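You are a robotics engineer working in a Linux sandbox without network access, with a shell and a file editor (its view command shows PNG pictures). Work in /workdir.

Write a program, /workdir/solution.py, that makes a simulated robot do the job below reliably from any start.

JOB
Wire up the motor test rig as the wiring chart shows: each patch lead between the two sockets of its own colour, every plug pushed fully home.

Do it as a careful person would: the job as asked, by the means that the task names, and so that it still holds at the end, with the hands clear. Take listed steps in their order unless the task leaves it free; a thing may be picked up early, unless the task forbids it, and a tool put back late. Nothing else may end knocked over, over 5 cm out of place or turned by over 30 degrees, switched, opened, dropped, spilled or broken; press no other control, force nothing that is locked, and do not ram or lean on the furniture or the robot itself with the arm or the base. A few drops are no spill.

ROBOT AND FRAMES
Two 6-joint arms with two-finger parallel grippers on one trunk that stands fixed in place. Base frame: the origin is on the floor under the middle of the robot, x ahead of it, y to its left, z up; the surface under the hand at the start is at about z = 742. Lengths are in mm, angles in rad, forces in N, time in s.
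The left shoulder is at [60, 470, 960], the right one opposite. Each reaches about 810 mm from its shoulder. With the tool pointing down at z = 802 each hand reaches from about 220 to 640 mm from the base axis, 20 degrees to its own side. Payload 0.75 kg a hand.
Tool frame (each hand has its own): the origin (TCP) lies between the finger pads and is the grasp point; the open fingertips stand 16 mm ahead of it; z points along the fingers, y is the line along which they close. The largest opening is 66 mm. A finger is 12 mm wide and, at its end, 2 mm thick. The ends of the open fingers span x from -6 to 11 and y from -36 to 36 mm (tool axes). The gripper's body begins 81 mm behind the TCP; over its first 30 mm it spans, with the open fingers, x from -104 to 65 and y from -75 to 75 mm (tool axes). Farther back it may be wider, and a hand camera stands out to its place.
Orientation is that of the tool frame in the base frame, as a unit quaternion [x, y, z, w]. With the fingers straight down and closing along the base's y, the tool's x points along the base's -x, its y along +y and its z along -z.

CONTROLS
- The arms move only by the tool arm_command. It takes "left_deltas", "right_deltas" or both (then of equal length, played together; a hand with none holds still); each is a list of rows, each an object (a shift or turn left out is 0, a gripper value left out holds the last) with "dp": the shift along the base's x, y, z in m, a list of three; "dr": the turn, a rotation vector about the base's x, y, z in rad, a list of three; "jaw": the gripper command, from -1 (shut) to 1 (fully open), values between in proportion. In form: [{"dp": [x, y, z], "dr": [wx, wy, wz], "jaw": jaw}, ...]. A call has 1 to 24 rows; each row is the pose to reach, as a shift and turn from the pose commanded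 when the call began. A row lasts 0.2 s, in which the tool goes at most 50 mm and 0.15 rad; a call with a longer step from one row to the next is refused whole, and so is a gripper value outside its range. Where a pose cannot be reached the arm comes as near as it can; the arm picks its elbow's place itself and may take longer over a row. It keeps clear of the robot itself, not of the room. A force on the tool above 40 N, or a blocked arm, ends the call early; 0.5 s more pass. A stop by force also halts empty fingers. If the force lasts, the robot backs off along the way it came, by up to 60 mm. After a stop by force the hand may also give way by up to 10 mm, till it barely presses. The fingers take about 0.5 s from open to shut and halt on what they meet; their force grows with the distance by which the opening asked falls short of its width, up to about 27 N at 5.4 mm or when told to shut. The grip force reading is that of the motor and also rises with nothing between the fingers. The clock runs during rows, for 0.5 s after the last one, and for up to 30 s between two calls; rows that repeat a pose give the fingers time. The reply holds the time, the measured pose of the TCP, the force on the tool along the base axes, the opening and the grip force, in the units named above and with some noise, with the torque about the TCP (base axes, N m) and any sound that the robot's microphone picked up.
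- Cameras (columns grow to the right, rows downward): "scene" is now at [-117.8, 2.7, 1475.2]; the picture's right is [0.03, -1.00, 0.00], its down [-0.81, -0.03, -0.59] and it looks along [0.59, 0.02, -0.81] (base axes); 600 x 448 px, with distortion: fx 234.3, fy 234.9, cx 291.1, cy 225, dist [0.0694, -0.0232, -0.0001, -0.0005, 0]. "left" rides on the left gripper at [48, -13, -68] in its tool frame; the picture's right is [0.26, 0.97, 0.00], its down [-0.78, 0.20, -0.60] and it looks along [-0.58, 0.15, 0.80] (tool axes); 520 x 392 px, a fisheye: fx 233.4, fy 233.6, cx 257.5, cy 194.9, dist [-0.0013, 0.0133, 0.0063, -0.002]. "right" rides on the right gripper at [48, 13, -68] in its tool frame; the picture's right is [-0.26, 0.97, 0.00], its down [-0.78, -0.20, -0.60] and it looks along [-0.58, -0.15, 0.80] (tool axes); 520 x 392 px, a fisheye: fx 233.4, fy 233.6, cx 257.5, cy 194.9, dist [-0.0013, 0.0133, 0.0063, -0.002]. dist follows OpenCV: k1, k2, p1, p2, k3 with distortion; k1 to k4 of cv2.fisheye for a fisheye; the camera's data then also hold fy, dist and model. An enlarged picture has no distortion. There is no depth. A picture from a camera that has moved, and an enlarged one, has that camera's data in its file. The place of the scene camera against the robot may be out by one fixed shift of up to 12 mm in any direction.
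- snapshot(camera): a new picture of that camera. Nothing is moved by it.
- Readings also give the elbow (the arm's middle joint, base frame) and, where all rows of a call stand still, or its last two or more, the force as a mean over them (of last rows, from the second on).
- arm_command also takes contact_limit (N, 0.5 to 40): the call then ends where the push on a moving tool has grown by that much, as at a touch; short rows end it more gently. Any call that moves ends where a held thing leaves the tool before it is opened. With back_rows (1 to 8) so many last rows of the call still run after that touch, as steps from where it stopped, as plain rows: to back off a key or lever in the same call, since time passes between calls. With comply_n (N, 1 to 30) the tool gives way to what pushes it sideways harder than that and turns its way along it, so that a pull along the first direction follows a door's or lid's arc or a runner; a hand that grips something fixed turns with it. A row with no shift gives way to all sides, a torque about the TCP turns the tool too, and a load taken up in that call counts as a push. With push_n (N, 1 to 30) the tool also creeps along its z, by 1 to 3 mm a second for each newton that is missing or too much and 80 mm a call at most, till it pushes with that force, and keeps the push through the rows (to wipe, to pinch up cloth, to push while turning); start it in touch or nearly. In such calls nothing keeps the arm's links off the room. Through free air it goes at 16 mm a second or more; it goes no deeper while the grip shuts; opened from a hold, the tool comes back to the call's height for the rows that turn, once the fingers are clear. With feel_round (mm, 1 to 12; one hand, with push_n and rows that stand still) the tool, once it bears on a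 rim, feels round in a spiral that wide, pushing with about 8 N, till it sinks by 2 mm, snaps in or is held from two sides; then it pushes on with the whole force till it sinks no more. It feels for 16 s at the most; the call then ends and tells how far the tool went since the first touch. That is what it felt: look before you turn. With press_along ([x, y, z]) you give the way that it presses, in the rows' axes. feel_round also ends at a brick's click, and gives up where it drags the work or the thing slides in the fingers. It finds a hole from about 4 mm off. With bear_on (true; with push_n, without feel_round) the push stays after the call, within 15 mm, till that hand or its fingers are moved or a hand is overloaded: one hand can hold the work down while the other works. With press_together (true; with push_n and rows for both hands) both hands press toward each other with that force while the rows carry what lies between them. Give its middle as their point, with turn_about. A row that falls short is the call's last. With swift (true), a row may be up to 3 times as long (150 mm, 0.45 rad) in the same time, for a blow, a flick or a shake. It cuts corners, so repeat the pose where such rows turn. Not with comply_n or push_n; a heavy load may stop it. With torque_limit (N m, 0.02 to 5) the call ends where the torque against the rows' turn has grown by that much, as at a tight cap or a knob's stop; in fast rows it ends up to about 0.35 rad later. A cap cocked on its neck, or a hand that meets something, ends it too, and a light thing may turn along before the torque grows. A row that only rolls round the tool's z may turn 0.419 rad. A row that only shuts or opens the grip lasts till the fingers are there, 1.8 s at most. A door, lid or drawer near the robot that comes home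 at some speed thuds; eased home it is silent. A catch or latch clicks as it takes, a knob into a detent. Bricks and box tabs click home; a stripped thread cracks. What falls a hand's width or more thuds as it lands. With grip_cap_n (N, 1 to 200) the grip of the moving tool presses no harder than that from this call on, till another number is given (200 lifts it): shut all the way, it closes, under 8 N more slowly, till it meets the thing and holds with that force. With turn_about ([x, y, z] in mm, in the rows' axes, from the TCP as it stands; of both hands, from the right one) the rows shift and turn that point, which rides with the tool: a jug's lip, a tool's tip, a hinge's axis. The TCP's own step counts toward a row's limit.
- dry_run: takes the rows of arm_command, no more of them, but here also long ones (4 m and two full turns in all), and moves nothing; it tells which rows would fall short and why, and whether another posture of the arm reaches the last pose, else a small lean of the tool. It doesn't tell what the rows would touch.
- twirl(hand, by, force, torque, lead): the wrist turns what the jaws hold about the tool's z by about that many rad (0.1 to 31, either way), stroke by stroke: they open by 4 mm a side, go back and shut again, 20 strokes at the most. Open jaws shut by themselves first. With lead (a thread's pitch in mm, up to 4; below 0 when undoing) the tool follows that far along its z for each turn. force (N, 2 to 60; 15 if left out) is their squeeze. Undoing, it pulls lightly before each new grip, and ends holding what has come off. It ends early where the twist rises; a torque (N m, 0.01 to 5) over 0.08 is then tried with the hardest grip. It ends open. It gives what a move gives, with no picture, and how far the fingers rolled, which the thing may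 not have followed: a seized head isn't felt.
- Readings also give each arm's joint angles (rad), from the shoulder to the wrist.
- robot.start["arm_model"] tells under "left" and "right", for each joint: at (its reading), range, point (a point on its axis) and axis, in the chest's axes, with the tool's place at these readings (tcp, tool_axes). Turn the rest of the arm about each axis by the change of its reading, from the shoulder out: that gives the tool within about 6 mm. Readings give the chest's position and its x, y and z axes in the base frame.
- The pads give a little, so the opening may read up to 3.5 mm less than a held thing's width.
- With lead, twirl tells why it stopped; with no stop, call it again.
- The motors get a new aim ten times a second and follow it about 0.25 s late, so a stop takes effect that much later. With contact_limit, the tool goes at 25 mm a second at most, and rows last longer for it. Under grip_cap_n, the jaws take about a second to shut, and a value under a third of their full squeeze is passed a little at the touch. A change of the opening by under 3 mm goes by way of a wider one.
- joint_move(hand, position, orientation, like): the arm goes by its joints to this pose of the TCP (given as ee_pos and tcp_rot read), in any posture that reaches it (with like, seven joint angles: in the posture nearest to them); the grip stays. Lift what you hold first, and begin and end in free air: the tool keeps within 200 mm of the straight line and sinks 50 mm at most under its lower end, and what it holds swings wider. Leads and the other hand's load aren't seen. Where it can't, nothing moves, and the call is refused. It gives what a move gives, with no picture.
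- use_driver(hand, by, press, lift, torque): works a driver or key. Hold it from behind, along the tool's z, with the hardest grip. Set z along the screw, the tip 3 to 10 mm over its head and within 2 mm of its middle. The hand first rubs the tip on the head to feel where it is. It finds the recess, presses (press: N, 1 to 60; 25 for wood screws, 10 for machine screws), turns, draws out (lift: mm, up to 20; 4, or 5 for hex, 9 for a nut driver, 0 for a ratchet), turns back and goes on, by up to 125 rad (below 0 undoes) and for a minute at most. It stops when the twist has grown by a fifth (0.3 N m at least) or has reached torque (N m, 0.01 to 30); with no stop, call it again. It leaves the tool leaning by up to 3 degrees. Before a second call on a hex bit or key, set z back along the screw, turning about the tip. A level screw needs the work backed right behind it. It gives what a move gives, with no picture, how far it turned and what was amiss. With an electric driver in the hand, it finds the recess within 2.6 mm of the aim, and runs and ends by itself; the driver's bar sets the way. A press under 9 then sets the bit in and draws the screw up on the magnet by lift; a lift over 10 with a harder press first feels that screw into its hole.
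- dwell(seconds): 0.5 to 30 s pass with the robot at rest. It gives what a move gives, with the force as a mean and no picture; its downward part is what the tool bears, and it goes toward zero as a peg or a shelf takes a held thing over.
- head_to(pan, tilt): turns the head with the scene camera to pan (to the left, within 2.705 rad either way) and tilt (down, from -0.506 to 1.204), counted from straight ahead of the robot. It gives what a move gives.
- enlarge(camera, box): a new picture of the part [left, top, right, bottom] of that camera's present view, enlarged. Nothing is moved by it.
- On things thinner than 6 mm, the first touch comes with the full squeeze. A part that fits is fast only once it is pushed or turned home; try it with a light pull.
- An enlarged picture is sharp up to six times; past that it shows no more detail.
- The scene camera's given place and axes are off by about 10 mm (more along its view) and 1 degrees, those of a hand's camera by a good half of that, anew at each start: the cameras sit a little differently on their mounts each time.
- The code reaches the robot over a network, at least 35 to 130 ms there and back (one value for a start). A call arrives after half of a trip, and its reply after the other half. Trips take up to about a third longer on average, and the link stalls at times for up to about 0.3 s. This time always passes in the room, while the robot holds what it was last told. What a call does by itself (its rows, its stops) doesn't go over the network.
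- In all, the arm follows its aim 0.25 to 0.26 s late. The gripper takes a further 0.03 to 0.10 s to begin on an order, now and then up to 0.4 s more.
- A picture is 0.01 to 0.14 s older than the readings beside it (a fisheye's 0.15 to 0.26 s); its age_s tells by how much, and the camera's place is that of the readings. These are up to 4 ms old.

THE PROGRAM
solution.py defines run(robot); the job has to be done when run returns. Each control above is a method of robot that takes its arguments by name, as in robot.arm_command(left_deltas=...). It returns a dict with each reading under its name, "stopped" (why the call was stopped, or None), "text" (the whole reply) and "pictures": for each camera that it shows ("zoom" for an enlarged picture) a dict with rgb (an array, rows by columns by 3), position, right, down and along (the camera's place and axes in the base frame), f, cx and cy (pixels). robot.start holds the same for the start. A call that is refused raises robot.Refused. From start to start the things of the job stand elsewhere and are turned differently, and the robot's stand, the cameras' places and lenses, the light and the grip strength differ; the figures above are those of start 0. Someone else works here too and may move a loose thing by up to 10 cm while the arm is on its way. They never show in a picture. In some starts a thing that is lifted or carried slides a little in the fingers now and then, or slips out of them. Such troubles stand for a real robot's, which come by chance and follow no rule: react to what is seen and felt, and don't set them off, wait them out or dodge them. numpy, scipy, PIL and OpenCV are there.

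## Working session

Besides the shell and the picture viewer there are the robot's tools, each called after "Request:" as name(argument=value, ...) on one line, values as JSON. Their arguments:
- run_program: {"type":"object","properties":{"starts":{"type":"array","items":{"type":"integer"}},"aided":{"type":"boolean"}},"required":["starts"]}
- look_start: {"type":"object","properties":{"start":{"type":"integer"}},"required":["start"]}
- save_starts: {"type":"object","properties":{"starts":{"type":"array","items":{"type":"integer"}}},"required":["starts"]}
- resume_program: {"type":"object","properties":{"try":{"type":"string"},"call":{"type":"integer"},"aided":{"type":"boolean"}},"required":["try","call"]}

Start 0 reads:
clock: 0.0
left_ee_pos: [336.6, 106.0, 987.8]
left_tcp_rot: [0.002, 1.0, 0.008, -0.005]
left_wrist_force: [-0.2, -0.5, 1.0]
left_ft_torque: [0.01, 0.02, -0.04]
left_finger_gap: 65.9
left_gripper_force: 0.1
left_joint angles: [0.922, 0.365, 0.0, 1.311, -0.002, 1.485, 0.916]
left_elbow: [158.1, 340.1, 1219.0]
right_ee_pos: [350.5, -226.5, 1011.7]
right_tcp_rot: [-0.002, 1.0, -0.007, -0.008]
right_wrist_force: [-0.1, 0.1, 0.4]
right_ft_torque: [-0.02, -0.02, -0.02]
right_finger_gap: 65.9
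right_gripper_force: 0.0
right_joint angles: [0.698, 0.091, 0.0, 1.621, 0.0, 1.452, 0.693]
right_elbow: [126.1, -415.0, 1253.0]
chest position: [-0.0, 0.1, 959.9]
chest axes: [[1.0, 0.0, 0.0], [0.0, 1.0, 0.0], [0.0, 0.0, 1.0]]
head pan, tilt: [0.031, 0.941]
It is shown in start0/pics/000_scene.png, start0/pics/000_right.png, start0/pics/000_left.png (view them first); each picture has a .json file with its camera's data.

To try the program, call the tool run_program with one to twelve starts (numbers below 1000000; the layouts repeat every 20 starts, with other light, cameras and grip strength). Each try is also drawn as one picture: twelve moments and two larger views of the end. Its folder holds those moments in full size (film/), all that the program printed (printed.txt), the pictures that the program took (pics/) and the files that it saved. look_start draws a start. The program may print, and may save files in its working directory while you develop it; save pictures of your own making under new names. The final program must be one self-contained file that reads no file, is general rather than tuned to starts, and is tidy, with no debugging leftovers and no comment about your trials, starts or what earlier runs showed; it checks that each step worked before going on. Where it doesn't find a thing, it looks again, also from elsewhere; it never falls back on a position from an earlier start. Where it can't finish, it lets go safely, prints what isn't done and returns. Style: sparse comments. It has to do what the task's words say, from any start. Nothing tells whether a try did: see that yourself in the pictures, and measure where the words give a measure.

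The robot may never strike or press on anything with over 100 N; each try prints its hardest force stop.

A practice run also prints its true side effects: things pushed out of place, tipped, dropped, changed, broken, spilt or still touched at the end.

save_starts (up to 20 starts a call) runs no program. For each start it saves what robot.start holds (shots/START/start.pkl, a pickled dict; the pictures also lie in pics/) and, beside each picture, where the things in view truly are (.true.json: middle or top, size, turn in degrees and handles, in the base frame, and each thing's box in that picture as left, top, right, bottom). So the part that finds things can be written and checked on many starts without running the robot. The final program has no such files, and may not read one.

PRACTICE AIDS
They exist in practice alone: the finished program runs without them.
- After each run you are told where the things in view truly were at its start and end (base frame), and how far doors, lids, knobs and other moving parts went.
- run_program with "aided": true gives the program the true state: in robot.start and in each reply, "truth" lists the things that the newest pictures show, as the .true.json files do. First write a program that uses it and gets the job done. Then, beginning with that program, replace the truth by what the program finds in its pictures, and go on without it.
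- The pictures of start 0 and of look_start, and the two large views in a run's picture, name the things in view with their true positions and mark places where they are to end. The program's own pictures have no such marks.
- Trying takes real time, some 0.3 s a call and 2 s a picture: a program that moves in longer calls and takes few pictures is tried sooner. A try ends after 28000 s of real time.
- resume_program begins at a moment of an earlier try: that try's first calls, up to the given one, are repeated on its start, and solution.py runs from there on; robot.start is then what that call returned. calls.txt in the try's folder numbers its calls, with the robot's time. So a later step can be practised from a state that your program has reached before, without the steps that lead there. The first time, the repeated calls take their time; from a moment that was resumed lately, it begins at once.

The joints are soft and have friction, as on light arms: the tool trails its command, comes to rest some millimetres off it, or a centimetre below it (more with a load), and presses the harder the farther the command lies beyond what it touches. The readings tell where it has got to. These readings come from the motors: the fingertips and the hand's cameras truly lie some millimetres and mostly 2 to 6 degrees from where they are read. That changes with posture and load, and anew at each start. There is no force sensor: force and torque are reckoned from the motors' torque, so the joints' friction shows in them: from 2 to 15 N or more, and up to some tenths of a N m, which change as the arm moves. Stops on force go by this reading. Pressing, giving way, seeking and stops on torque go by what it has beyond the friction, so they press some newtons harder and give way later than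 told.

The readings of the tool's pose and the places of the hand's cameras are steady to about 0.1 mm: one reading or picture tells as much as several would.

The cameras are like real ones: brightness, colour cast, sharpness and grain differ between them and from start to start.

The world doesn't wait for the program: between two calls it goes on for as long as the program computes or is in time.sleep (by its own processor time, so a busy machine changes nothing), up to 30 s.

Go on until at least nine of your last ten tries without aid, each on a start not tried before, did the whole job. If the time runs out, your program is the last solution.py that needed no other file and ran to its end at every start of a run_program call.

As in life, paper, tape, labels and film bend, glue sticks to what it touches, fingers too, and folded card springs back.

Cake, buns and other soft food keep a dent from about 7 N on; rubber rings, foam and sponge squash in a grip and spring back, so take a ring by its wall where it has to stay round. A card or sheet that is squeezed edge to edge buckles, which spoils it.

```bash
cd /workdir; ls -laR . | head -50; cat start0/pics/*.json; nproc; free -g; python3 -c "import cv2, numpy, scipy; print(cv2.__version__, numpy.__version__, scipy.__version__)"; pip list 2>/dev/null
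```

```text
.:
total 16
drwxr-xr-x  4 agent agent 4096 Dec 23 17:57 .
drwxr-xr-x 22 root  root  4096 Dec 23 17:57 ..
drwxr-xr-x  2 agent agent 4096 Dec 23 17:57 pics
drwxr-xr-x  3 agent agent 4096 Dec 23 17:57 start0

./pics:
total 8
drwxr-xr-x 2 agent agent 4096 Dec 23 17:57 .
drwxr-xr-x 4 agent agent 4096 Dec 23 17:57 ..

./start0:
total 12
drwxr-xr-x 3 agent agent 4096 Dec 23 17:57 .
drwxr-xr-x 4 agent agent 4096 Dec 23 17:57 ..
drwxr-xr-x 2 agent agent 4096 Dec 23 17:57 pics

./start0/pics:
total 988
drwxr-xr-x 2 agent agent   4096 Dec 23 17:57 .
drwxr-xr-x 3 agent agent   4096 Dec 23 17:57 ..
-rw-r--r-- 1 agent agent    270 Jan  1  1970 000_left.json
-rw-r--r-- 1 agent agent 312926 Jan  1  1970 000_left.png
-rw-r--r-- 1 agent agent    275 Jan  1  1970 000_right.json
-rw-r--r-- 1 agent agent 326597 Jan  1  1970 000_right.png
-rw-r--r-- 1 agent agent    275 Jan  1  1970 000_scene.json
-rw-r--r-- 1 agent agent 347570 Jan  1  1970 000_scene.png
{"position": [289.7, 92.0, 1055.3], "right": [-0.2514, 0.9676, 0.0197], "down": [0.7831, 0.1914, 0.5916], "along": [0.5687, 0.1641, -0.8059], "f": 233.4, "cx": 257.5, "cy": 194.9, "fy": 233.6, "dist": [-0.0013, 0.0133, 0.0063, -0.002], "model": "fisheye", "age_s": 0.17}{"position": [303.5, -213.1, 1080.1], "right": [0.2528, 0.9673, -0.0168], "down": [0.7859, -0.1953, 0.5866], "along": [0.5643, -0.1614, -0.8097], "f": 233.4, "cx": 257.5, "cy": 194.9, "fy": 233.6, "dist": [-0.0013, 0.0133, 0.0063, -0.002], "model": "fisheye", "age_s": 0.217}{"position": [-117.8, 2.7, 1475.2], "right": [0.0311, -0.9995, 0.0], "down": [-0.8075, -0.0251, -0.5894], "along": [0.5891, 0.0183, -0.8079], "f": 234.3, "cx": 291.1, "cy": 225.0, "fy": 234.9, "dist": [0.0694, -0.0232, -0.0001, -0.0005, 0], "model": "radial", "age_s": 0.041}2
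               total        used        free      shared  buff/cache   available
Mem:               3           0           3           0           0           3
Swap:              0           0           0
4.12.0 2.3.5 1.16.1
```

View /workdir/start0/pics/000_scene.png

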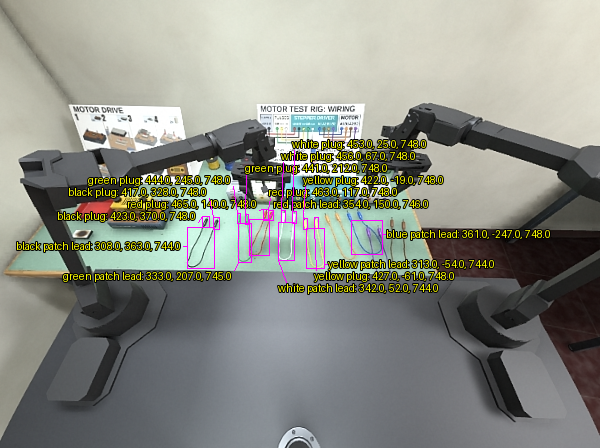

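View /workdir/start0/pics/000_right.png

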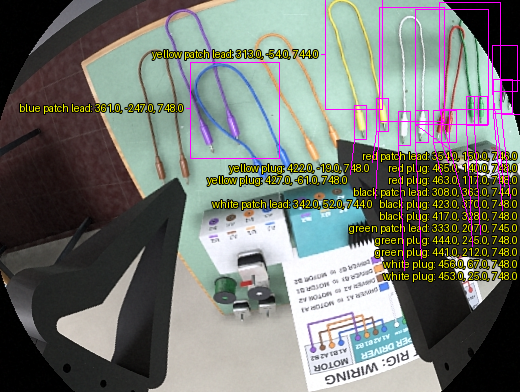

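View /workdir/start0/pics/000_left.png

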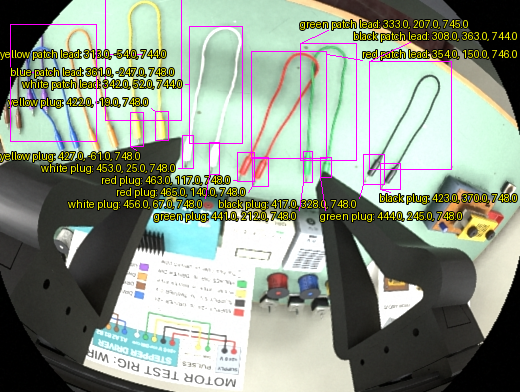

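Request:
save_starts(starts=[0,1,2,3,4,5,6,7,8,9,10,11,12,13,14,15,16,17,18,19])

```text
shots/0: start.pkl, pics/000_scene.true.json, pics/000_right.true.json, pics/000_left.true.json
shots/1: start.pkl, pics/000_scene.true.json, pics/000_right.true.json, pics/000_left.true.json
shots/2: start.pkl, pics/000_scene.true.json, pics/000_right.true.json, pics/000_left.true.json
shots/3: start.pkl, pics/000_scene.true.json, pics/000_right.true.json, pics/000_left.true.json
shots/4: start.pkl, pics/000_scene.true.json, pics/000_right.true.json, pics/000_left.true.json
shots/5: start.pkl, pics/000_scene.true.json, pics/000_right.true.json, pics/000_left.true.json
shots/6: start.pkl, pics/000_scene.true.json, pics/000_right.true.json, pics/000_left.true.json
shots/7: start.pkl, pics/000_scene.true.json, pics/000_right.true.json, pics/000_left.true.json
shots/8: start.pkl, pics/000_scene.true.json, pics/000_right.true.json, pics/000_left.true.json
shots/9: start.pkl, pics/000_scene.true.json, pics/000_right.true.json, pics/000_left.true.json
shots/10: start.pkl, pics/000_scene.true.json, pics/000_right.true.json, pics/000_left.true.json
shots/11: start.pkl, pics/000_scene.true.json, pics/000_right.true.json, pics/000_left.true.json
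shots/12: start.pkl, pics/000_scene.true.json, pics/000_right.true.json, pics/000_left.true.json
shots/13: start.pkl, pics/000_scene.true.json, pics/000_right.true.json, pics/000_left.true.json
shots/14: start.pkl, pics/000_scene.true.json, pics/000_right.true.json, pics/000_left.true.json
shots/15: start.pkl, pics/000_scene.true.json, pics/000_right.true.json, pics/000_left.true.json
shots/16: start.pkl, pics/000_scene.true.json, pics/000_right.true.json, pics/000_left.true.json
shots/17: start.pkl, pics/000_scene.true.json, pics/000_right.true.json, pics/000_left.true.json
shots/18: start.pkl, pics/000_scene.true.json, pics/000_right.true.json, pics/000_left.true.json
shots/19: start.pkl, pics/000_scene.true.json, pics/000_right.true.json, pics/000_left.true.json
```

```bash
cd /workdir; ls -la shots/0 shots/0/pics; cat shots/0/pics/000_scene.true.json; echo; cat shots/0/pics/000_right.true.json | head -c 3000; python3 -c "
import pickle
s=pickle.load(open('shots/0/start.pkl','rb'))
for k,v in s.items():
    if k=='pictures':
        for c,p in v.items(): print(c,{kk:(vv if kk!='rgb' else vv.shape) for kk,vv in p.items()})
    else: print(k,':',v)
"
```

```text
shots/0:
total 2000
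drwxr-xr-x  3 agent agent    4096 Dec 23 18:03 .
drwxr-xr-x 22 agent agent    4096 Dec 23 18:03 ..
drwxr-xr-x  2 agent agent    4096 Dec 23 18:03 pics
-rw-r--r--  1 agent agent 2034506 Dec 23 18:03 start.pkl

shots/0/pics:
total 984
drwxr-xr-x 2 agent agent   4096 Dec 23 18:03 .
drwxr-xr-x 3 agent agent   4096 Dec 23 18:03 ..
-rw-r--r-- 1 agent agent    270 Jan  1  1970 000_left.json
-rw-r--r-- 1 agent agent 305824 Jan  1  1970 000_left.png
-rw-r--r-- 1 agent agent   2993 Jan  1  1970 000_left.true.json
-rw-r--r-- 1 agent agent    275 Jan  1  1970 000_right.json
-rw-r--r-- 1 agent agent 321707 Jan  1  1970 000_right.png
-rw-r--r-- 1 agent agent   2986 Jan  1  1970 000_right.true.json
-rw-r--r-- 1 agent agent    275 Jan  1  1970 000_scene.json
-rw-r--r-- 1 agent agent 340853 Jan  1  1970 000_scene.png
-rw-r--r-- 1 agent agent   3001 Jan  1  1970 000_scene.true.json
{"time_s": 0.0, "things": [{"name": "red patch lead", "centre": [354.0, 150.0, 746.0], "corners": [[280.0, 150.0, 751.0], [436.0, 122.0, 748.0], [438.0, 145.0, 748.0], [289.0, 181.0, 747.0]], "top_z": 751.0, "box": [249, 219, 269, 255]}, {"name": "red plug", "centre": [465.0, 140.0, 748.0], "size": [11.0, 11.0, 56.0], "yaw": -100.0, "tilt": 90, "foot_top_z": [742.0, 753.0], "box": [263, 209, 268, 220]}, {"name": "red plug", "centre": [463.0, 117.0, 748.0], "size": [11.0, 11.0, 56.0], "yaw": -102.0, "tilt": 90, "foot_top_z": [742.0, 753.0], "box": [268, 210, 273, 220]}, {"name": "black patch lead", "centre": [308.0, 363.0, 744.0], "corners": [[238.0, 354.0, 744.0], [391.0, 331.0, 748.0], [396.0, 373.0, 748.0], [239.0, 386.0, 744.0]], "top_z": 748.0, "box": [187, 227, 214, 268]}, {"name": "black plug", "centre": [423.0, 370.0, 748.0], "size": [11.0, 11.0, 56.0], "yaw": -97.0, "tilt": 90, "foot_top_z": [742.0, 753.0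], "box": [202, 216, 209, 227]}, {"name": "black plug", "centre": [417.0, 328.0, 748.0], "size": [11.0, 11.0, 56.0], "yaw": -97.0, "tilt": 90, "foot_top_z": [742.0, 753.0], "box": [213, 217, 219, 229]}, {"name": "yellow patch lead", "centre": [313.0, -54.0, 744.0], "corners": [[242.0, -48.0, 744.0], [246.0, -80.0, 744.0], [401.0, -64.0, 748.0], [396.0, -23.0, 748.0]], "top_z": 748.0, "box": [306, 228, 324, 268]}, {"name": "yellow plug", "centre": [422.0, -19.0, 748.0], "size": [11.0, 11.0, 56.0], "yaw": -83.0, "tilt": 90, "foot_top_z": [742.0, 753.0], "box": [303, 218, 307, 229]}, {"name": "yellow plug", "centre": [427.0, -61.0, 748.0], "size": [11.0, 11.0, 56.0], "yaw": -83.0, "tilt": 90, "foot_top_z": [742.0, 753.0], "box": [314, 217, 318, 228]}, {"name": "green patch lead", "centre": [333.0, 207.0, 745.0], "corners": [[259.0, 209.0, 744.0], [268.0, 177.0, 744.0], [415.0, 205.0, 748.0], [417.0, 240.0, 748.0]], "top_z": 748.0, "box": [238, 223, 251, 262]}, {"name": "green plug", "centre": [444.0, 245.0, 748.0], "size": [11.0, 11.0, 56.0], "yaw": -80.0, "tilt": 90, "foot_top_z": [742.0, 753.0], "box": [237, 213, 240, 223]}, {"name": "green plug", "centre": [441.0, 212.0, 748.0], "size": [11.0, 11.0, 56.0], "yaw": -75.0, "tilt": 90, "foot_top_z": [742.0, 753.0], "box": [245, 214, 248, 224]}, {"name": "white patch lead", "centre": [342.0, 52.0, 744.0], "corners": [[273.0, 39.0, 744.0], [426.0, 26.0, 748.0], [429.0, 68.0, 748.0], [271.0, 71.0, 744.0]], "top_z": 748.0, "box": [278, 222, 294, 260]}, {"name": "white plug", "centre": [456.0, 67.0, 748.0], "size": [11.0, 11.0, 56.0], "yaw": -93.0, "tilt": 90, "foot_top_z": [742.0, 753.0], "box": [281, 210, 285, 222]}, {"name": "white plug", "centre": [453.0, 25.0, 748.0], "size": [11.0, 11.0, 56.0], "yaw": -93.0, "tilt": 90, "foot_top_z":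 [742.0, 753.0], "box": [292, 211, 296, 223]}, {"name": "blue patch lead", "centre": [361.0, -247.0, 748.0], "corners": [[299.0, -242.0, 747.0], [311.0, -289.0, 748.0], [444.0, -241.0, 748.0], [435.0, -200.0, 748.0]], "top_z": 754.0, "box": [351, 220, 382, 254]}]}
{"time_s": 0.0, "things": [{"name": "red patch lead", "centre": [354.0, 150.0, 746.0], "corners": [[280.0, 150.0, 751.0], [436.0, 122.0, 748.0], [438.0, 145.0, 748.0], [289.0, 181.0, 747.0]], "top_z": 751.0, "box": [415, 9, 488, 124]}, {"name": "red plug", "centre": [465.0, 140.0, 748.0], "size": [11.0, 11.0, 56.0], "yaw": -100.0, "tilt": 90, "foot_top_z": [742.0, 753.0], "box": [441, 110, 456, 142]}, {"name": "red plug", "centre": [463.0, 117.0, 748.0], "size": [11.0, 11.0, 56.0], "yaw": -102.0, "tilt": 90, "foot_top_z": [742.0, 753.0], "box": [433, 110, 449, 142]}, {"name": "black patch lead", "centre": [308.0, 363.0, 744.0], "corners": [[238.0, 354.0, 744.0], [391.0, 331.0, 748.0], [396.0, 373.0, 748.0], [239.0, 386.0, 744.0]], "top_z": 748.0, "box": [492, 45, 517, 91]}, {"name": "black plug", "centre": [423.0, 370.0, 748.0], "size": [11.0, 11.0, 56.0], "yaw": -97.0, "tilt": 90, "foot_top_z": [742.0, 753.0], "box": [501, 80, 520, 114]}, {"name": "black plug", "centre": [417.0, 328.0, 748.0], "size": [11.0, 11.0, 56.0], "yaw": -97.0, "tilt": 90, "foot_top_z": [742.0, 753.0], "box": [493, 79, 512, 113]}, {"name": "yellow patch lead", "centre": [313.0, -54.0, 744.0], "corners": [[242.0, -48.0, 744.0], [246.0, -80.0, 744.0], [401.0, -64.0, 748.0], [396.0, -23.0, 748.0]], "top_z": 748.0, "box": [325, -4, 382, 109]}, {"name": "yellow plug", "centre": [422.0, -19.0, 748.0], "size": [11.0, 11.0, 56.0], "yaw": -83.0, "tilt": 90, "foot_top_z": [742.0, 753.0], "box": [376, 98, 388, 131]}, {"name": "yellow plug", "centre":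 [427.0, -61.0, 748.0], "size": [11.0, 11.0, 56.0], "yaw": -83.0, "tilt": 90, "foot_top_z": [742.0, 753.0], "box": [354, 105, 366, 139]}, {"name": "green patch lead", "centre": [333.0, 207.0, 745.0], "corners": [[259.0, 209.0, 744.0], [268.0, 177.0, 744.0], [415.0, 205.0, 748.0], [417.0, 240.0, 748.0]], "top_z": 748.0, "box": [439, 2, 500, 109]}, {"name": "green plug", "centre": [444.0, 245.0, 748.0], "size": [11.0, 11.0, 56.0], "yaw": -80.0, "tilt": 90, "foot_top_z": [742.0, 753.0], "box": [474, 96, 487, 125]}, {"name": "green plug", "centre": [441.0, 212.0, 748.0], "size": [11.0, 11.0, 56.0], "yaw": -75.0, "tilt": 90, "foot_top_z": [742.0, 753.0], "box": [466, 96, 478, 125]}, {"name": "white patch lead", "centre": [342.0, 52.0, 744.0], "corners": [[273.0, 39.0, 744.0], [426.0, 26.0, 748.0], [429.0, 68.0, 748.0], [271.0, 71.0, 744.0]], "top_z": 748.0, "box": [379, 7, 444, 121]}, {"name": "white plug", "centre": [456.0, 67.0, 748.0], "size": [11.0, 11.0, 56.0], "yaw": -93.0, "tilt": 90, "foot_top_z": [742.0, 753.0], "box": [415, 110, 428, 142]}, {"name": "white plug", "centre": [453.0, 25.0, 748.0], "size": [11.0, 11.0, 56.0], "yaw": -93.0, "tilt": 90, "foot_top_z": [742.0, 753.0], "box": [398, 111, 410, 145]}, {"name": "blue patch lead", "centre": [361.0, -247.0, 748.0], "corners": [[299.0, -242.0, 747.0], [311.0, -289.0, 748.0], [444.0, -241.0, 748.0], [435.0, -200.0, 748.0]], "top_z": 754.0, "box": [190, 62, 279, 158]}]}stopped : None
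text : clock: 0.0
left_ee_pos: [336.6, 106.0, 987.8]
left_tcp_rot: [0.002, 1.0, 0.008, -0.005]
left_wrist_force: [-0.2, -0.5, 1.0]
left_ft_torque: [0.01, 0.02, -0.04]
left_finger_gap: 65.9
left_gripper_force: 0.1
left_joint angles: [0.922, 0.365, 0.0, 1.311, -0.002, 1.485, 0.916]
left_elbow: [158.1, 340.1, 1219.0]
right_ee_pos: [350.5, -226.5, 1011.7]
right_tcp_rot: [-0.002, 1.0, -0.007, -0.008]
right_wrist_force: [-0.1, 0.1, 0.4]
right_ft_torque: [-0.02, -0.02, -0.02]
right_finger_gap: 65.9
right_gripper_force: 0.0
right_joint angles: [0.698, 0.091, 0.0, 1.621, 0.0, 1.452, 0.693]
right_elbow: [126.1, -415.0, 1253.0]
chest position: [-0.0, 0.1, 959.9]
chest axes: [[1.0, 0.0, 0.0], [0.0, 1.0, 0.0], [0.0, 0.0, 1.0]]
head pan, tilt: [0.031, 0.941]
clock : 0.0
left_ee_pos : [336.6, 106.0, 987.8]
left_tcp_rot : [0.002, 1.0, 0.008, -0.005]
left_wrist_force : [-0.2, -0.5, 1.0]
left_ft_torque : [0.01, 0.02, -0.04]
left_finger_gap : 65.9
left_gripper_force : 0.1
left_joint angles : [0.922, 0.365, 0.0, 1.311, -0.002, 1.485, 0.916]
left_elbow : [158.1, 340.1, 1219.0]
right_ee_pos : [350.5, -226.5, 1011.7]
right_tcp_rot : [-0.002, 1.0, -0.007, -0.008]
right_wrist_force : [-0.1, 0.1, 0.4]
right_ft_torque : [-0.02, -0.02, -0.02]
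right_finger_gap : 65.9
right_gripper_force : 0.0
right_joint angles : [0.698, 0.091, 0.0, 1.621, 0.0, 1.452, 0.693]
right_elbow : [126.1, -415.0, 1253.0]
chest position : [-0.0, 0.1, 959.9]
chest axes : [[1.0, 0.0, 0.0], [0.0, 1.0, 0.0], [0.0, 0.0, 1.0]]
head pan, tilt : [0.031, 0.941]
scene {'position': array([-117.8,    2.7, 1475.2]), 'right': array([ 0.0311, -0.9995,  0.    ]), 'down': array([-0.8075, -0.0251, -0.5894]), 'along': array([ 0.5891,  0.0183, -0.8079]), 'f': 234.3, 'cx': 291.1, 'cy': 225.0, 'fy': 234.9, 'dist': array([ 0.0694, -0.0232, -0.0001, -0.0005,  0.    ]), 'model': 'radial', 'age_s': 0.041, 'rgb': (448, 600, 3)}
right {'position': array([ 303.5, -213.1, 1080.1]), 'right': array([ 0.2528,  0.9673, -0.0168]), 'down': array([ 0.7859, -0.1953,  0.5866]), 'along': array([ 0.5643, -0.1614, -0.8097]), 'f': 233.4, 'cx': 257.5, 'cy': 194.9, 'fy': 233.6, 'dist': array([-0.0013,  0.0133,  0.0063, -0.002 ]), 'model': 'fisheye', 'age_s': 0.217, 'rgb': (392, 520, 3)}
left {'position': array([ 289.7,   92. , 1055.3]), 'right': array([-0.2514,  0.9676,  0.0197]), 'down': array([0.7831, 0.1914, 0.5916]), 'along': array([ 0.5687,  0.1641, -0.8059]), 'f': 233.4, 'cx': 257.5, 'cy': 194.9, 'fy': 233.6, 'dist': array([-0.0013,  0.0133,  0.0063, -0.002 ]), 'model': 'fisheye', 'age_s': 0.17, 'rgb': (392, 520, 3)}
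arm_model : {'left': {'at': [0.92171, 0.36512, 0.0, 1.31092, -0.00105, 1.48493, 0.91717], 'range': [[-3.05433, 3.05433], [-1.81514, 1.22173], [0.0, 0.0], [0.03491, 3.10669], [-3.05433, 3.05433], [-1.8326, 2.19911], [-3.05433, 3.05433]], 'point': [[60.0, 470.0, -48.0], [60.0, 470.0, 0.0], [60.0, 470.0, 0.0], [158.4, 340.3, 259.0], [278.6, 181.9, 237.9], [338.7, 102.7, 227.4], [337.6, 104.4, 122.7]], 'axis': [[0.0, 0.0, -1.0], [0.7966, 0.6045, 0.0], [0.0, 0.0, 0.0], [0.7966, 0.6045, 0.0], [-0.6011, 0.7922, 0.1051], [0.7967, 0.6044, 0.001], [0.0109, -0.016, 0.9998]], 'slides': [False, False, False, False, False, False, False], 'tcp': [336.6, 105.9, 27.7], 'tool_axes': [[-0.9999, 0.0038, 0.0101], [0.004, 0.9999, 0.016], [-0.0101, 0.016, -0.9998]]}, 'right': {'at': [0.69778, 0.09023, 0.0, 1.62106, -0.0007, 1.45176, 0.69324], 'range': [[-3.05433, 3.05433], [-1.81514, 1.22173], [0.0, 0.0], [0.03491, 3.10669], [-3.05433, 3.05433], [-1.8326, 2.19911], [-3.05433, 3.05433]], 'point': [[60.0, -470.0, -48.1], [60.0, -470.0, 0.0], [60.0, -470.0, 0.0], [126.2, -414.5, 293.4], [277.9, -287.3, 265.4], [353.8, -223.6, 251.4], [352.1, -225.1, 146.7]], 'axis': [[0.0, 0.0, 1.0], [-0.6426, 0.7662, 0.0], [0.0, 0.0, 0.0], [-0.6426, 0.7662, 0.0], [0.7587, 0.6362, -0.1401], [-0.6427, 0.7662, -0.0007], [-0.016, -0.0144, -0.9998]], 'slides': [False, False, False, False, False, False, False], 'tcp': [350.6, -226.5, 51.7], 'tool_axes': [[-0.9999, -0.0038, 0.0153], [-0.004, 0.9999, -0.0143], [-0.0152, -0.0144, -0.9998]]}}
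```

```bash
cd /workdir; mkdir -p view; python3 -c "
import cv2, numpy as np
for s in range(4):
    ims=[cv2.imread(f'shots/{s}/pics/000_{c}.png') for c in ['scene','left','right']]
    a=cv2.resize(ims[0][80:290,100:460],None,fx=4,fy=4,interpolation=cv2.INTER_CUBIC)
    b=np.hstack([cv2.resize(cv2.rotate(i,cv2.ROTATE_180),(720,543),interpolation=cv2.INTER_CUBIC) for i in ims[1:]])
    cv2.imwrite(f'view/s{s}.png',np.vstack([a,b]))
"
python3 -c "
import json
for s in range(20):
    seen={}
    for c in ['scene','left','right']:
        d=json.load(open(f'/workdir/shots/{s}/pics/000_{c}.true.json'))
        for t in d['things']:
            seen[(t['name'],tuple(t['centre']))]=t
    print(s,[(k[0].replace(' plug',''),int(k[1][0]),int(k[1][1]),int(k[1][2]),t.get('yaw')) for k,t in seen.items() if 'lead' not in k[0]], [k[0] for k in seen if 'lead' in k[0]][-1])
"
```

```text
0 [('red', 465, 140, 748, -100.0), ('red', 463, 117, 748, -102.0), ('black', 423, 370, 748, -97.0), ('black', 417, 328, 748, -97.0), ('yellow', 422, -19, 748, -83.0), ('yellow', 427, -61, 748, -83.0), ('green', 444, 245, 748, -80.0), ('green', 441, 212, 748, -75.0), ('white', 456, 67, 748, -93.0), ('white', 453, 25, 748, -93.0)] blue patch lead
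1 [('red', 445, 53, 748, -84.0), ('red', 450, 11, 748, -84.0), ('black', 454, 284, 748, -71.0), ('black', 467, 244, 748, -71.0), ('yellow', 411, -113, 748, -96.0), ('yellow', 407, -155, 748, -96.0), ('green', 390, 145, 748, -104.0), ('green', 382, 133, 748, -97.0), ('white', 435, -29, 748, -87.0), ('white', 438, -71, 748, -87.0)] blue patch lead
2 [('red', 399, 275, 748, -88.0), ('red', 387, 235, 748, -94.0), ('black', 392, 431, 748, -112.0), ('black', 376, 392, 748, -112.0), ('yellow', 466, 103, 748, -97.0), ('yellow', 461, 61, 748, -97.0), ('green', 453, 385, 748, -64.0), ('green', 466, 344, 748, -66.0), ('white', 373, 152, 748, -91.0), ('white', 372, 110, 748, -91.0)] blue patch lead
3 [('red', 371, 107, 748, -74.0), ('red', 383, 67, 748, -74.0), ('black', 431, 287, 748, -66.0), ('black', 448, 248, 748, -66.0), ('yellow', 435, -65, 748, -103.0), ('yellow', 425, -106, 748, -103.0), ('green', 401, 204, 748, -92.0), ('green', 395, 162, 748, -89.0), ('white', 466, 19, 748, -116.0), ('white', 448, -19, 748, -116.0)] blue patch lead
4 [('red', 397, 168, 748, -92.0), ('red', 397, 125, 748, -91.0), ('black', 445, 383, 748, -101.0), ('black', 437, 341, 748, -101.0), ('yellow', 417, 3, 748, -84.0), ('yellow', 421, -39, 748, -84.0), ('green', 429, 246, 748, -84.0), ('green', 433, 204, 748, -84.0), ('white', 470, 145, 748, -88.0), ('white', 471, 103, 748, -88.0)] blue patch lead
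5 [('red', 456, 265, 748, -98.0), ('red', 451, 223, 748, -98.0), ('black', 436, 444, 748, -123.0), ('black', 413, 408, 748, -123.0), ('yellow', 472, 105, 748, -87.0), ('yellow', 474, 63, 748, -87.0), ('green', 390, 350, 748, -98.0), ('green', 384, 308, 748, -98.0), ('white', 391, 179, 748, -82.0), ('white', 397, 137, 748, -82.0)] blue patch lead
6 [('red', 392, 104, 748, -110.0), ('red', 378, 64, 748, -110.0), ('black', 546, 329, 748, -77.0), ('black', 555, 288, 748, -77.0), ('yellow', 426, -67, 748, -65.0), ('yellow', 448, -103, 748, -61.0), ('green', 458, 195, 748, -120.0), ('green', 436, 159, 748, -120.0), ('white', 465, 19, 748, -83.0), ('white', 471, -23, 748, -83.0)] blue patch lead
7 [('red', 461, 161, 748, -97.0), ('red', 456, 119, 748, -97.0), ('black', 454, 357, 748, -67.0), ('black', 476, 320, 748, -60.0), ('yellow', 408, 4, 748, -95.0), ('yellow', 404, -38, 748, -95.0), ('green', 407, 248, 748, -104.0), ('green', 400, 206, 748, -105.0), ('white', 419, 88, 748, -87.0), ('white', 421, 46, 748, -87.0)] blue patch lead
8 [('red', 355, 57, 748, -73.0), ('red', 372, 26, 751, -67.0), ('black', 512, 296, 748, -52.0), ('black', 539, 263, 748, -52.0), ('yellow', 445, -101, 748, -85.0), ('yellow', 446, -142, 748, -82.0), ('green', 431, 158, 748, -82.0), ('green', 437, 117, 748, -82.0), ('white', 451, 5, 748, -107.0), ('white', 439, -27, 748, -112.0)] blue patch lead
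9 [('red', 390, 74, 748, -102.0), ('red', 381, 33, 748, -101.0), ('black', 448, 241, 748, -103.0), ('black', 439, 200, 748, -103.0), ('yellow', 389, -111, 748, -71.0), ('yellow', 402, -150, 748, -71.0), ('green', 370, 152, 748, -92.0), ('green', 369, 110, 748, -92.0), ('white', 474, 22, 748, -91.0), ('white', 473, -20, 748, -91.0)] blue patch lead
10 [('red', 456, 201, 748, -88.0), ('red', 457, 159, 748, -88.0), ('black', 572, 433, 748, -82.0), ('black', 578, 392, 748, -82.0), ('yellow', 459, 36, 748, -80.0), ('yellow', 467, -5, 748, -80.0), ('green', 392, 310, 748, -115.0), ('green', 374, 272, 748, -115.0), ('white', 470, 116, 748, -99.0), ('white', 463, 75, 748, -99.0)] blue patch lead
11 [('red', 415, 211, 748, -108.0), ('red', 402, 171, 748, -108.0), ('black', 397, 420, 748, -108.0), ('black', 384, 380, 748, -108.0), ('yellow', 430, 53, 748, -87.0), ('yellow', 433, 11, 748, -87.0), ('green', 439, 306, 748, -105.0), ('green', 429, 265, 748, -105.0), ('white', 443, 128, 748, -90.0), ('white', 443, 86, 748, -90.0)] blue patch lead
12 [('red', 475, 223, 748, -90.0), ('red', 475, 180, 748, -90.0), ('black', 521, 449, 748, -107.0), ('black', 509, 409, 748, -107.0), ('yellow', 449, 38, 748, -81.0), ('yellow', 455, -3, 748, -81.0), ('green', 476, 354, 748, -97.0), ('green', 471, 312, 748, -97.0), ('white', 405, 120, 748, -73.0), ('white', 417, 79, 748, -73.0)] blue patch lead
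13 [('red', 385, 108, 748, -87.0), ('red', 387, 67, 748, -87.0), ('black', 435, 283, 748, -107.0), ('black', 423, 243, 748, -107.0), ('yellow', 412, -43, 748, -89.0), ('yellow', 412, -85, 748, -89.0), ('green', 474, 197, 748, -98.0), ('green', 468, 155, 748, -98.0), ('white', 463, 62, 748, -87.0), ('white', 465, 20, 748, -87.0)] blue patch lead
14 [('red', 413, 112, 748, -101.0), ('red', 405, 70, 748, -101.0), ('black', 473, 342, 748, -80.0), ('black', 480, 300, 748, -80.0), ('yellow', 410, -64, 748, -65.0), ('yellow', 428, -102, 748, -65.0), ('green', 434, 223, 748, -99.0), ('green', 427, 181, 748, -99.0), ('white', 390, 28, 748, -85.0), ('white', 393, -14, 748, -85.0)] blue patch lead
15 [('red', 412, 110, 748, -113.0), ('red', 381, 51, 748, -116.0), ('black', 397, 312, 748, -86.0), ('black', 391, 289, 748, -80.0), ('yellow', 421, -56, 748, -97.0), ('yellow', 416, -98, 748, -97.0), ('green', 452, 222, 748, -107.0), ('green', 438, 182, 748, -110.0), ('white', 460, 72, 748, -109.0), ('white', 459, 25, 748, -102.0)] blue patch lead
16 [('red', 429, 223, 748, -81.0), ('red', 434, 182, 748, -85.0), ('black', 484, 442, 748, -121.0), ('black', 462, 406, 748, -121.0), ('yellow', 395, 24, 748, -87.0), ('yellow', 397, -18, 748, -87.0), ('green', 448, 321, 748, -66.0), ('green', 465, 282, 748, -66.0), ('white', 414, 123, 748, -100.0), ('white', 417, 84, 748, -105.0)] blue patch lead
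17 [('red', 372, 105, 748, -81.0), ('red', 379, 64, 748, -81.0), ('black', 446, 312, 748, -122.0), ('black', 424, 276, 748, -122.0), ('yellow', 400, -73, 748, -91.0), ('yellow', 399, -115, 748, -91.0), ('green', 395, 205, 748, -93.0), ('green', 393, 163, 748, -93.0), ('white', 391, 5, 748, -93.0), ('white', 389, -37, 748, -93.0)] blue patch lead
18 [('red', 446, 165, 748, -100.0), ('red', 439, 124, 748, -100.0), ('black', 352, 321, 748, -69.0), ('black', 367, 282, 748, -69.0), ('yellow', 434, -17, 748, -100.0), ('yellow', 426, -58, 748, -100.0), ('green', 470, 255, 748, -102.0), ('green', 461, 214, 748, -102.0), ('white', 456, 60, 748, -91.0), ('white', 456, 17, 748, -91.0)] blue patch lead
19 [('red', 429, 173, 748, -101.0), ('red', 422, 132, 748, -101.0), ('black', 553, 373, 748, -90.0), ('black', 553, 331, 748, -90.0), ('yellow', 403, 5, 748, -88.0), ('yellow', 405, -37, 748, -88.0), ('green', 449, 296, 748, -74.0), ('green', 461, 256, 748, -74.0), ('white', 437, 80, 748, -96.0), ('white', 433, 38, 748, -96.0)] blue patch lead
```

View /workdir/view/s0.png

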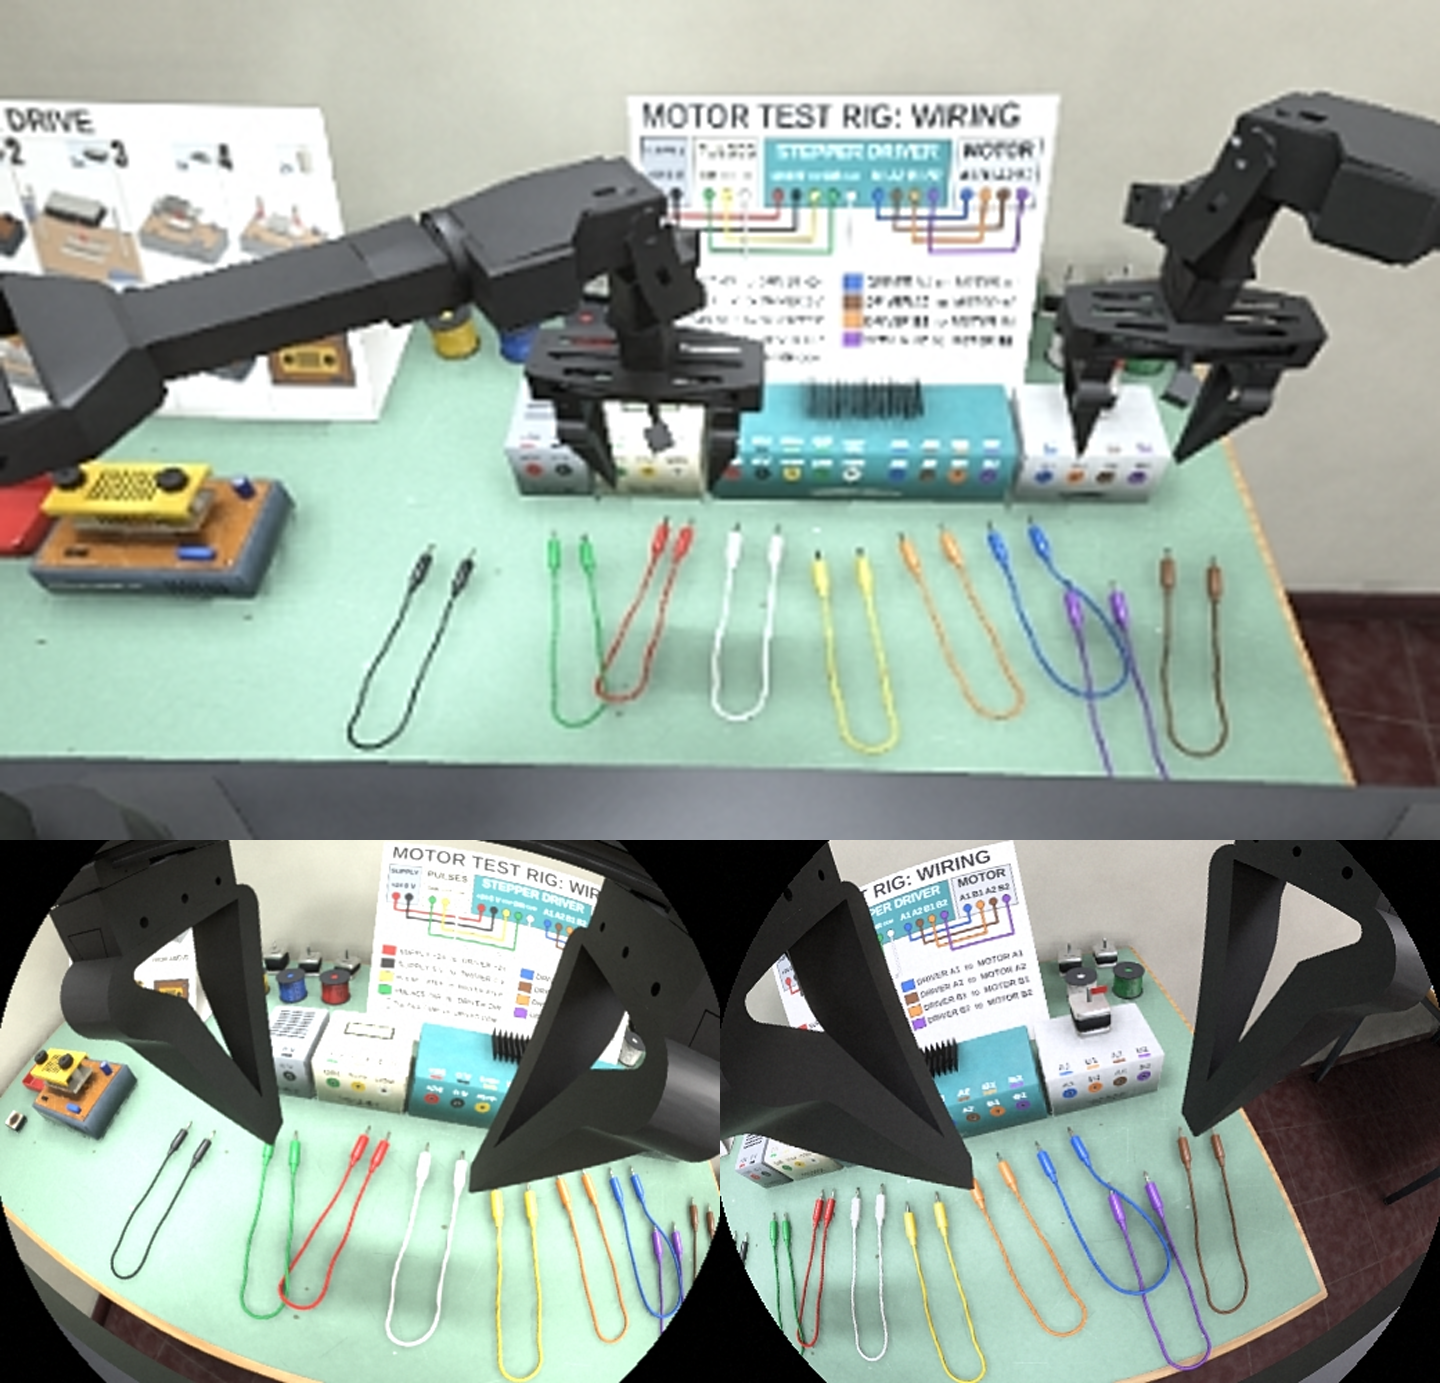

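View /workdir/view/s1.png

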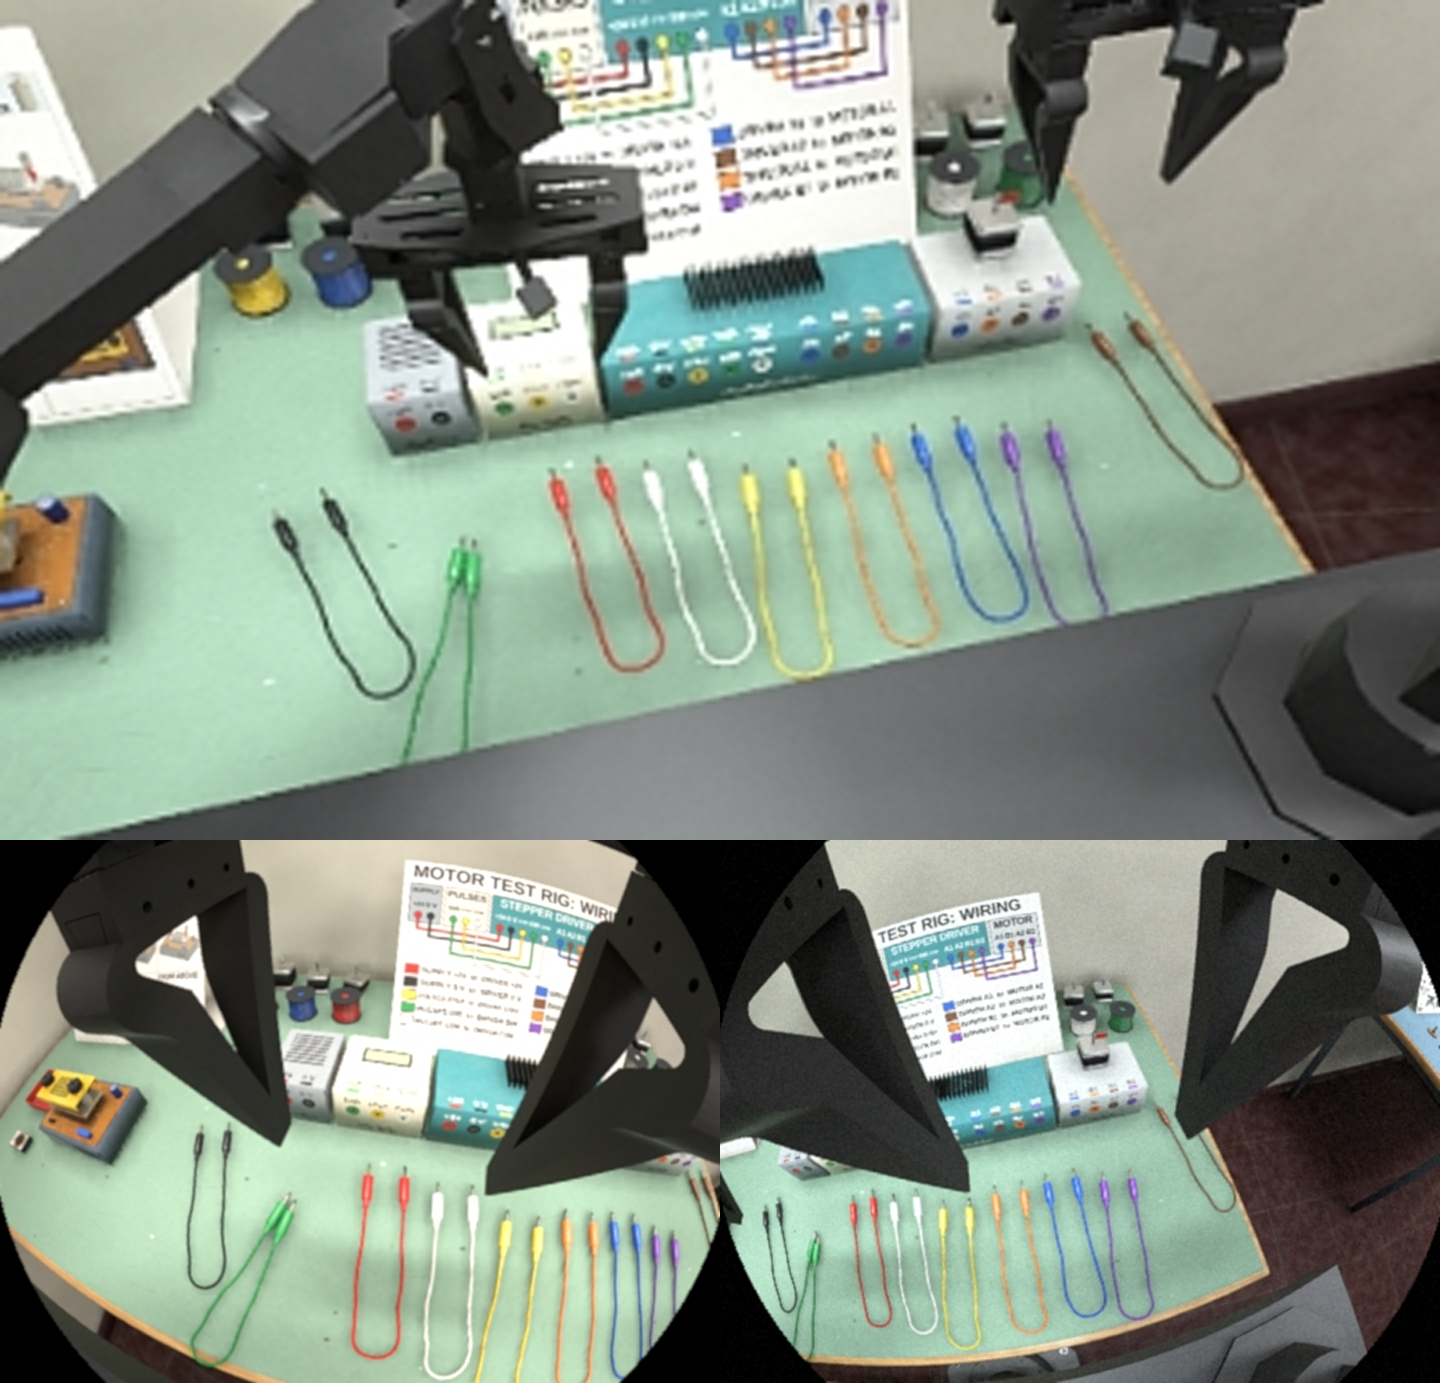

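```bash
cd /workdir; python3 -c "
import cv2, numpy as np, pickle
def rect(p, x0=150,x1=750,y0=-520,y1=560,s=0.6,z=748):
    xs=np.arange(x1,x0,-1/s); ys=np.arange(y1,y0,-1/s)
    X,Y=np.meshgrid(xs,ys,indexing='ij')
    P=np.stack([X,Y,np.full_like(X,z)],-1)-p['position']
    c=np.stack([P@p['right'],P@p['down'],P@p['along']],-1)
    x=c[...,0]/c[...,2]; y=c[...,1]/c[...,2]; r2=x*x+y*y; d=p['dist']
    k=1+d[0]*r2+d[1]*r2*r2
    u=p['f']*x*k+p['cx']; v=p['fy']*y*k+p['cy']
    return cv2.remap(p['rgb'][...,::-1].copy(),u.astype('f4'),v.astype('f4'),cv2.INTER_CUBIC)
ims=[]
for s in range(20):
    st=pickle.load(open(f'shots/{s}/start.pkl','rb'))
    im=rect(st['pictures']['scene']); cv2.putText(im,str(s),(5,25),0,0.9,(0,0,255),2); ims.append(im)
    print(s,st['left_ee_pos'],st['right_ee_pos'],st['head pan, tilt'],st['chest position'],st['pictures']['scene']['position'],st['pictures']['scene']['f'],st['pictures']['left']['f'],st['pictures']['right']['f'])
for k in range(2):
    cv2.imwrite(f'view/lay{k}.png',np.vstack([np.hstack(ims[k*10+2*r:k*10+2*r+2]) for r in range(5)]))
"
```

```text
0 [336.6, 106.0, 987.8] [350.5, -226.5, 1011.7] [0.031, 0.941] [-0.0, 0.1, 959.9] [-117.8    2.7 1475.2] 234.3 233.4 233.4
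1 [350.8, 34.7, 1013.9] [304.2, -287.5, 1120.2] [-0.227, 1.037] [0.0, 0.0, 960.0] [-128.   -18.4 1466.9] 250.0 233.4 233.4
2 [358.2, 215.8, 1052.9] [343.6, -76.4, 987.1] [0.093, 0.927] [0.0, 0.0, 960.1] [-117.     8.4 1476.4] 302.2 233.4 233.4
3 [339.3, 98.6, 1043.7] [348.9, -278.7, 1022.1] [-0.031, 1.056] [0.0, 0.1, 959.9] [-127.6   -2.6 1465.4] 245.6 233.4 233.4
4 [278.3, 80.8, 1050.4] [312.6, -164.9, 1072.5] [0.176, 1.087] [0.1, -0.1, 960.0] [-131.6   13.5 1462.9] 251.9 233.4 233.4
5 [355.8, 220.4, 1059.4] [347.4, -50.9, 1008.2] [0.202, 0.864] [0.1, 0.1, 960.1] [-113.9   19.1 1482.2] 255.6 233.4 233.4
6 [276.4, 86.7, 1067.7] [351.9, -225.1, 1022.0] [-0.208, 0.817] [-0.1, -0.0, 960.1] [-110.7  -20.4 1486.8] 232.7 233.4 233.4
7 [338.6, 100.8, 987.1] [326.2, -134.3, 988.1] [-0.054, 1.049] [-0.1, -0.1, 959.8] [-127.1   -4.4 1465.9] 297.4 233.4 233.4
8 [345.1, 74.7, 987.4] [363.7, -342.3, 1052.7] [-0.328, 0.883] [-0.0, 0.2, 959.8] [-118.4  -30.2 1480.3] 273.4 233.4 233.4
9 [352.6, -0.2, 986.2] [361.9, -350.9, 1057.6] [-0.461, 1.059] [-0.1, -0.1, 960.0] [-136.   -35.2 1465.2] 231.8 233.4 233.4
10 [314.8, 162.9, 1093.1] [333.9, -113.7, 987.5] [0.192, 0.916] [-0.0, -0.1, 960.2] [-117.5   17.3 1477.4] 239.8 233.4 233.4
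11 [356.0, 219.2, 1046.5] [326.9, -132.6, 1015.9] [-0.082, 1.093] [-0.0, -0.1, 959.9] [-131.1   -6.3 1462.6] 244.8 233.4 233.4
12 [306.7, 177.3, 1097.4] [341.9, -84.4, 987.1] [-0.037, 0.771] [0.0, -0.0, 960.0] [-105.7   -3.8 1491.3] 243.9 233.4 233.4
13 [350.2, 44.5, 1018.4] [433.7, -279.0, 1024.1] [-0.059, 0.965] [0.0, -0.0, 960.0] [-119.9   -5.2 1473. ] 276.0 233.4 233.4
14 [343.2, 82.9, 1008.5] [330.8, -255.9, 1063.3] [-0.202, 1.033] [-0.1, -0.1, 960.1] [-127.2  -16.4 1467.2] 304.1 233.4 233.4
15 [285.2, 48.6, 1055.1] [355.4, -218.8, 1009.2] [-0.222, 0.822] [-0.0, 0.3, 959.9] [-111.3  -21.5 1486.4] 232.8 233.4 233.4
16 [267.0, 112.2, 1084.2] [328.7, -126.7, 1024.2] [-0.009, 1.045] [-0.1, 0.2, 960.2] [-1.2660e+02 -6.0000e-01  1.4663e+03] 300.6 233.4 233.4
17 [283.3, 59.1, 1073.4] [310.4, -169.8, 1096.1] [0.119, 1.107] [0.2, -0.0, 959.9] [-132.7    8.8 1461.5] 231.8 233.4 233.4
18 [333.5, 117.2, 987.9] [378.5, -174.8, 988.0] [-0.072, 1.042] [0.0, -0.1, 960.1] [-126.6   -5.8 1466.5] 289.7 233.4 233.4
19 [331.3, 123.9, 1009.6] [311.1, -168.3, 1099.7] [0.01, 1.03] [-0.1, -0.1, 959.9] [-1.2530e+02  8.0000e-01  1.4675e+03] 279.3 233.4 233.4
```

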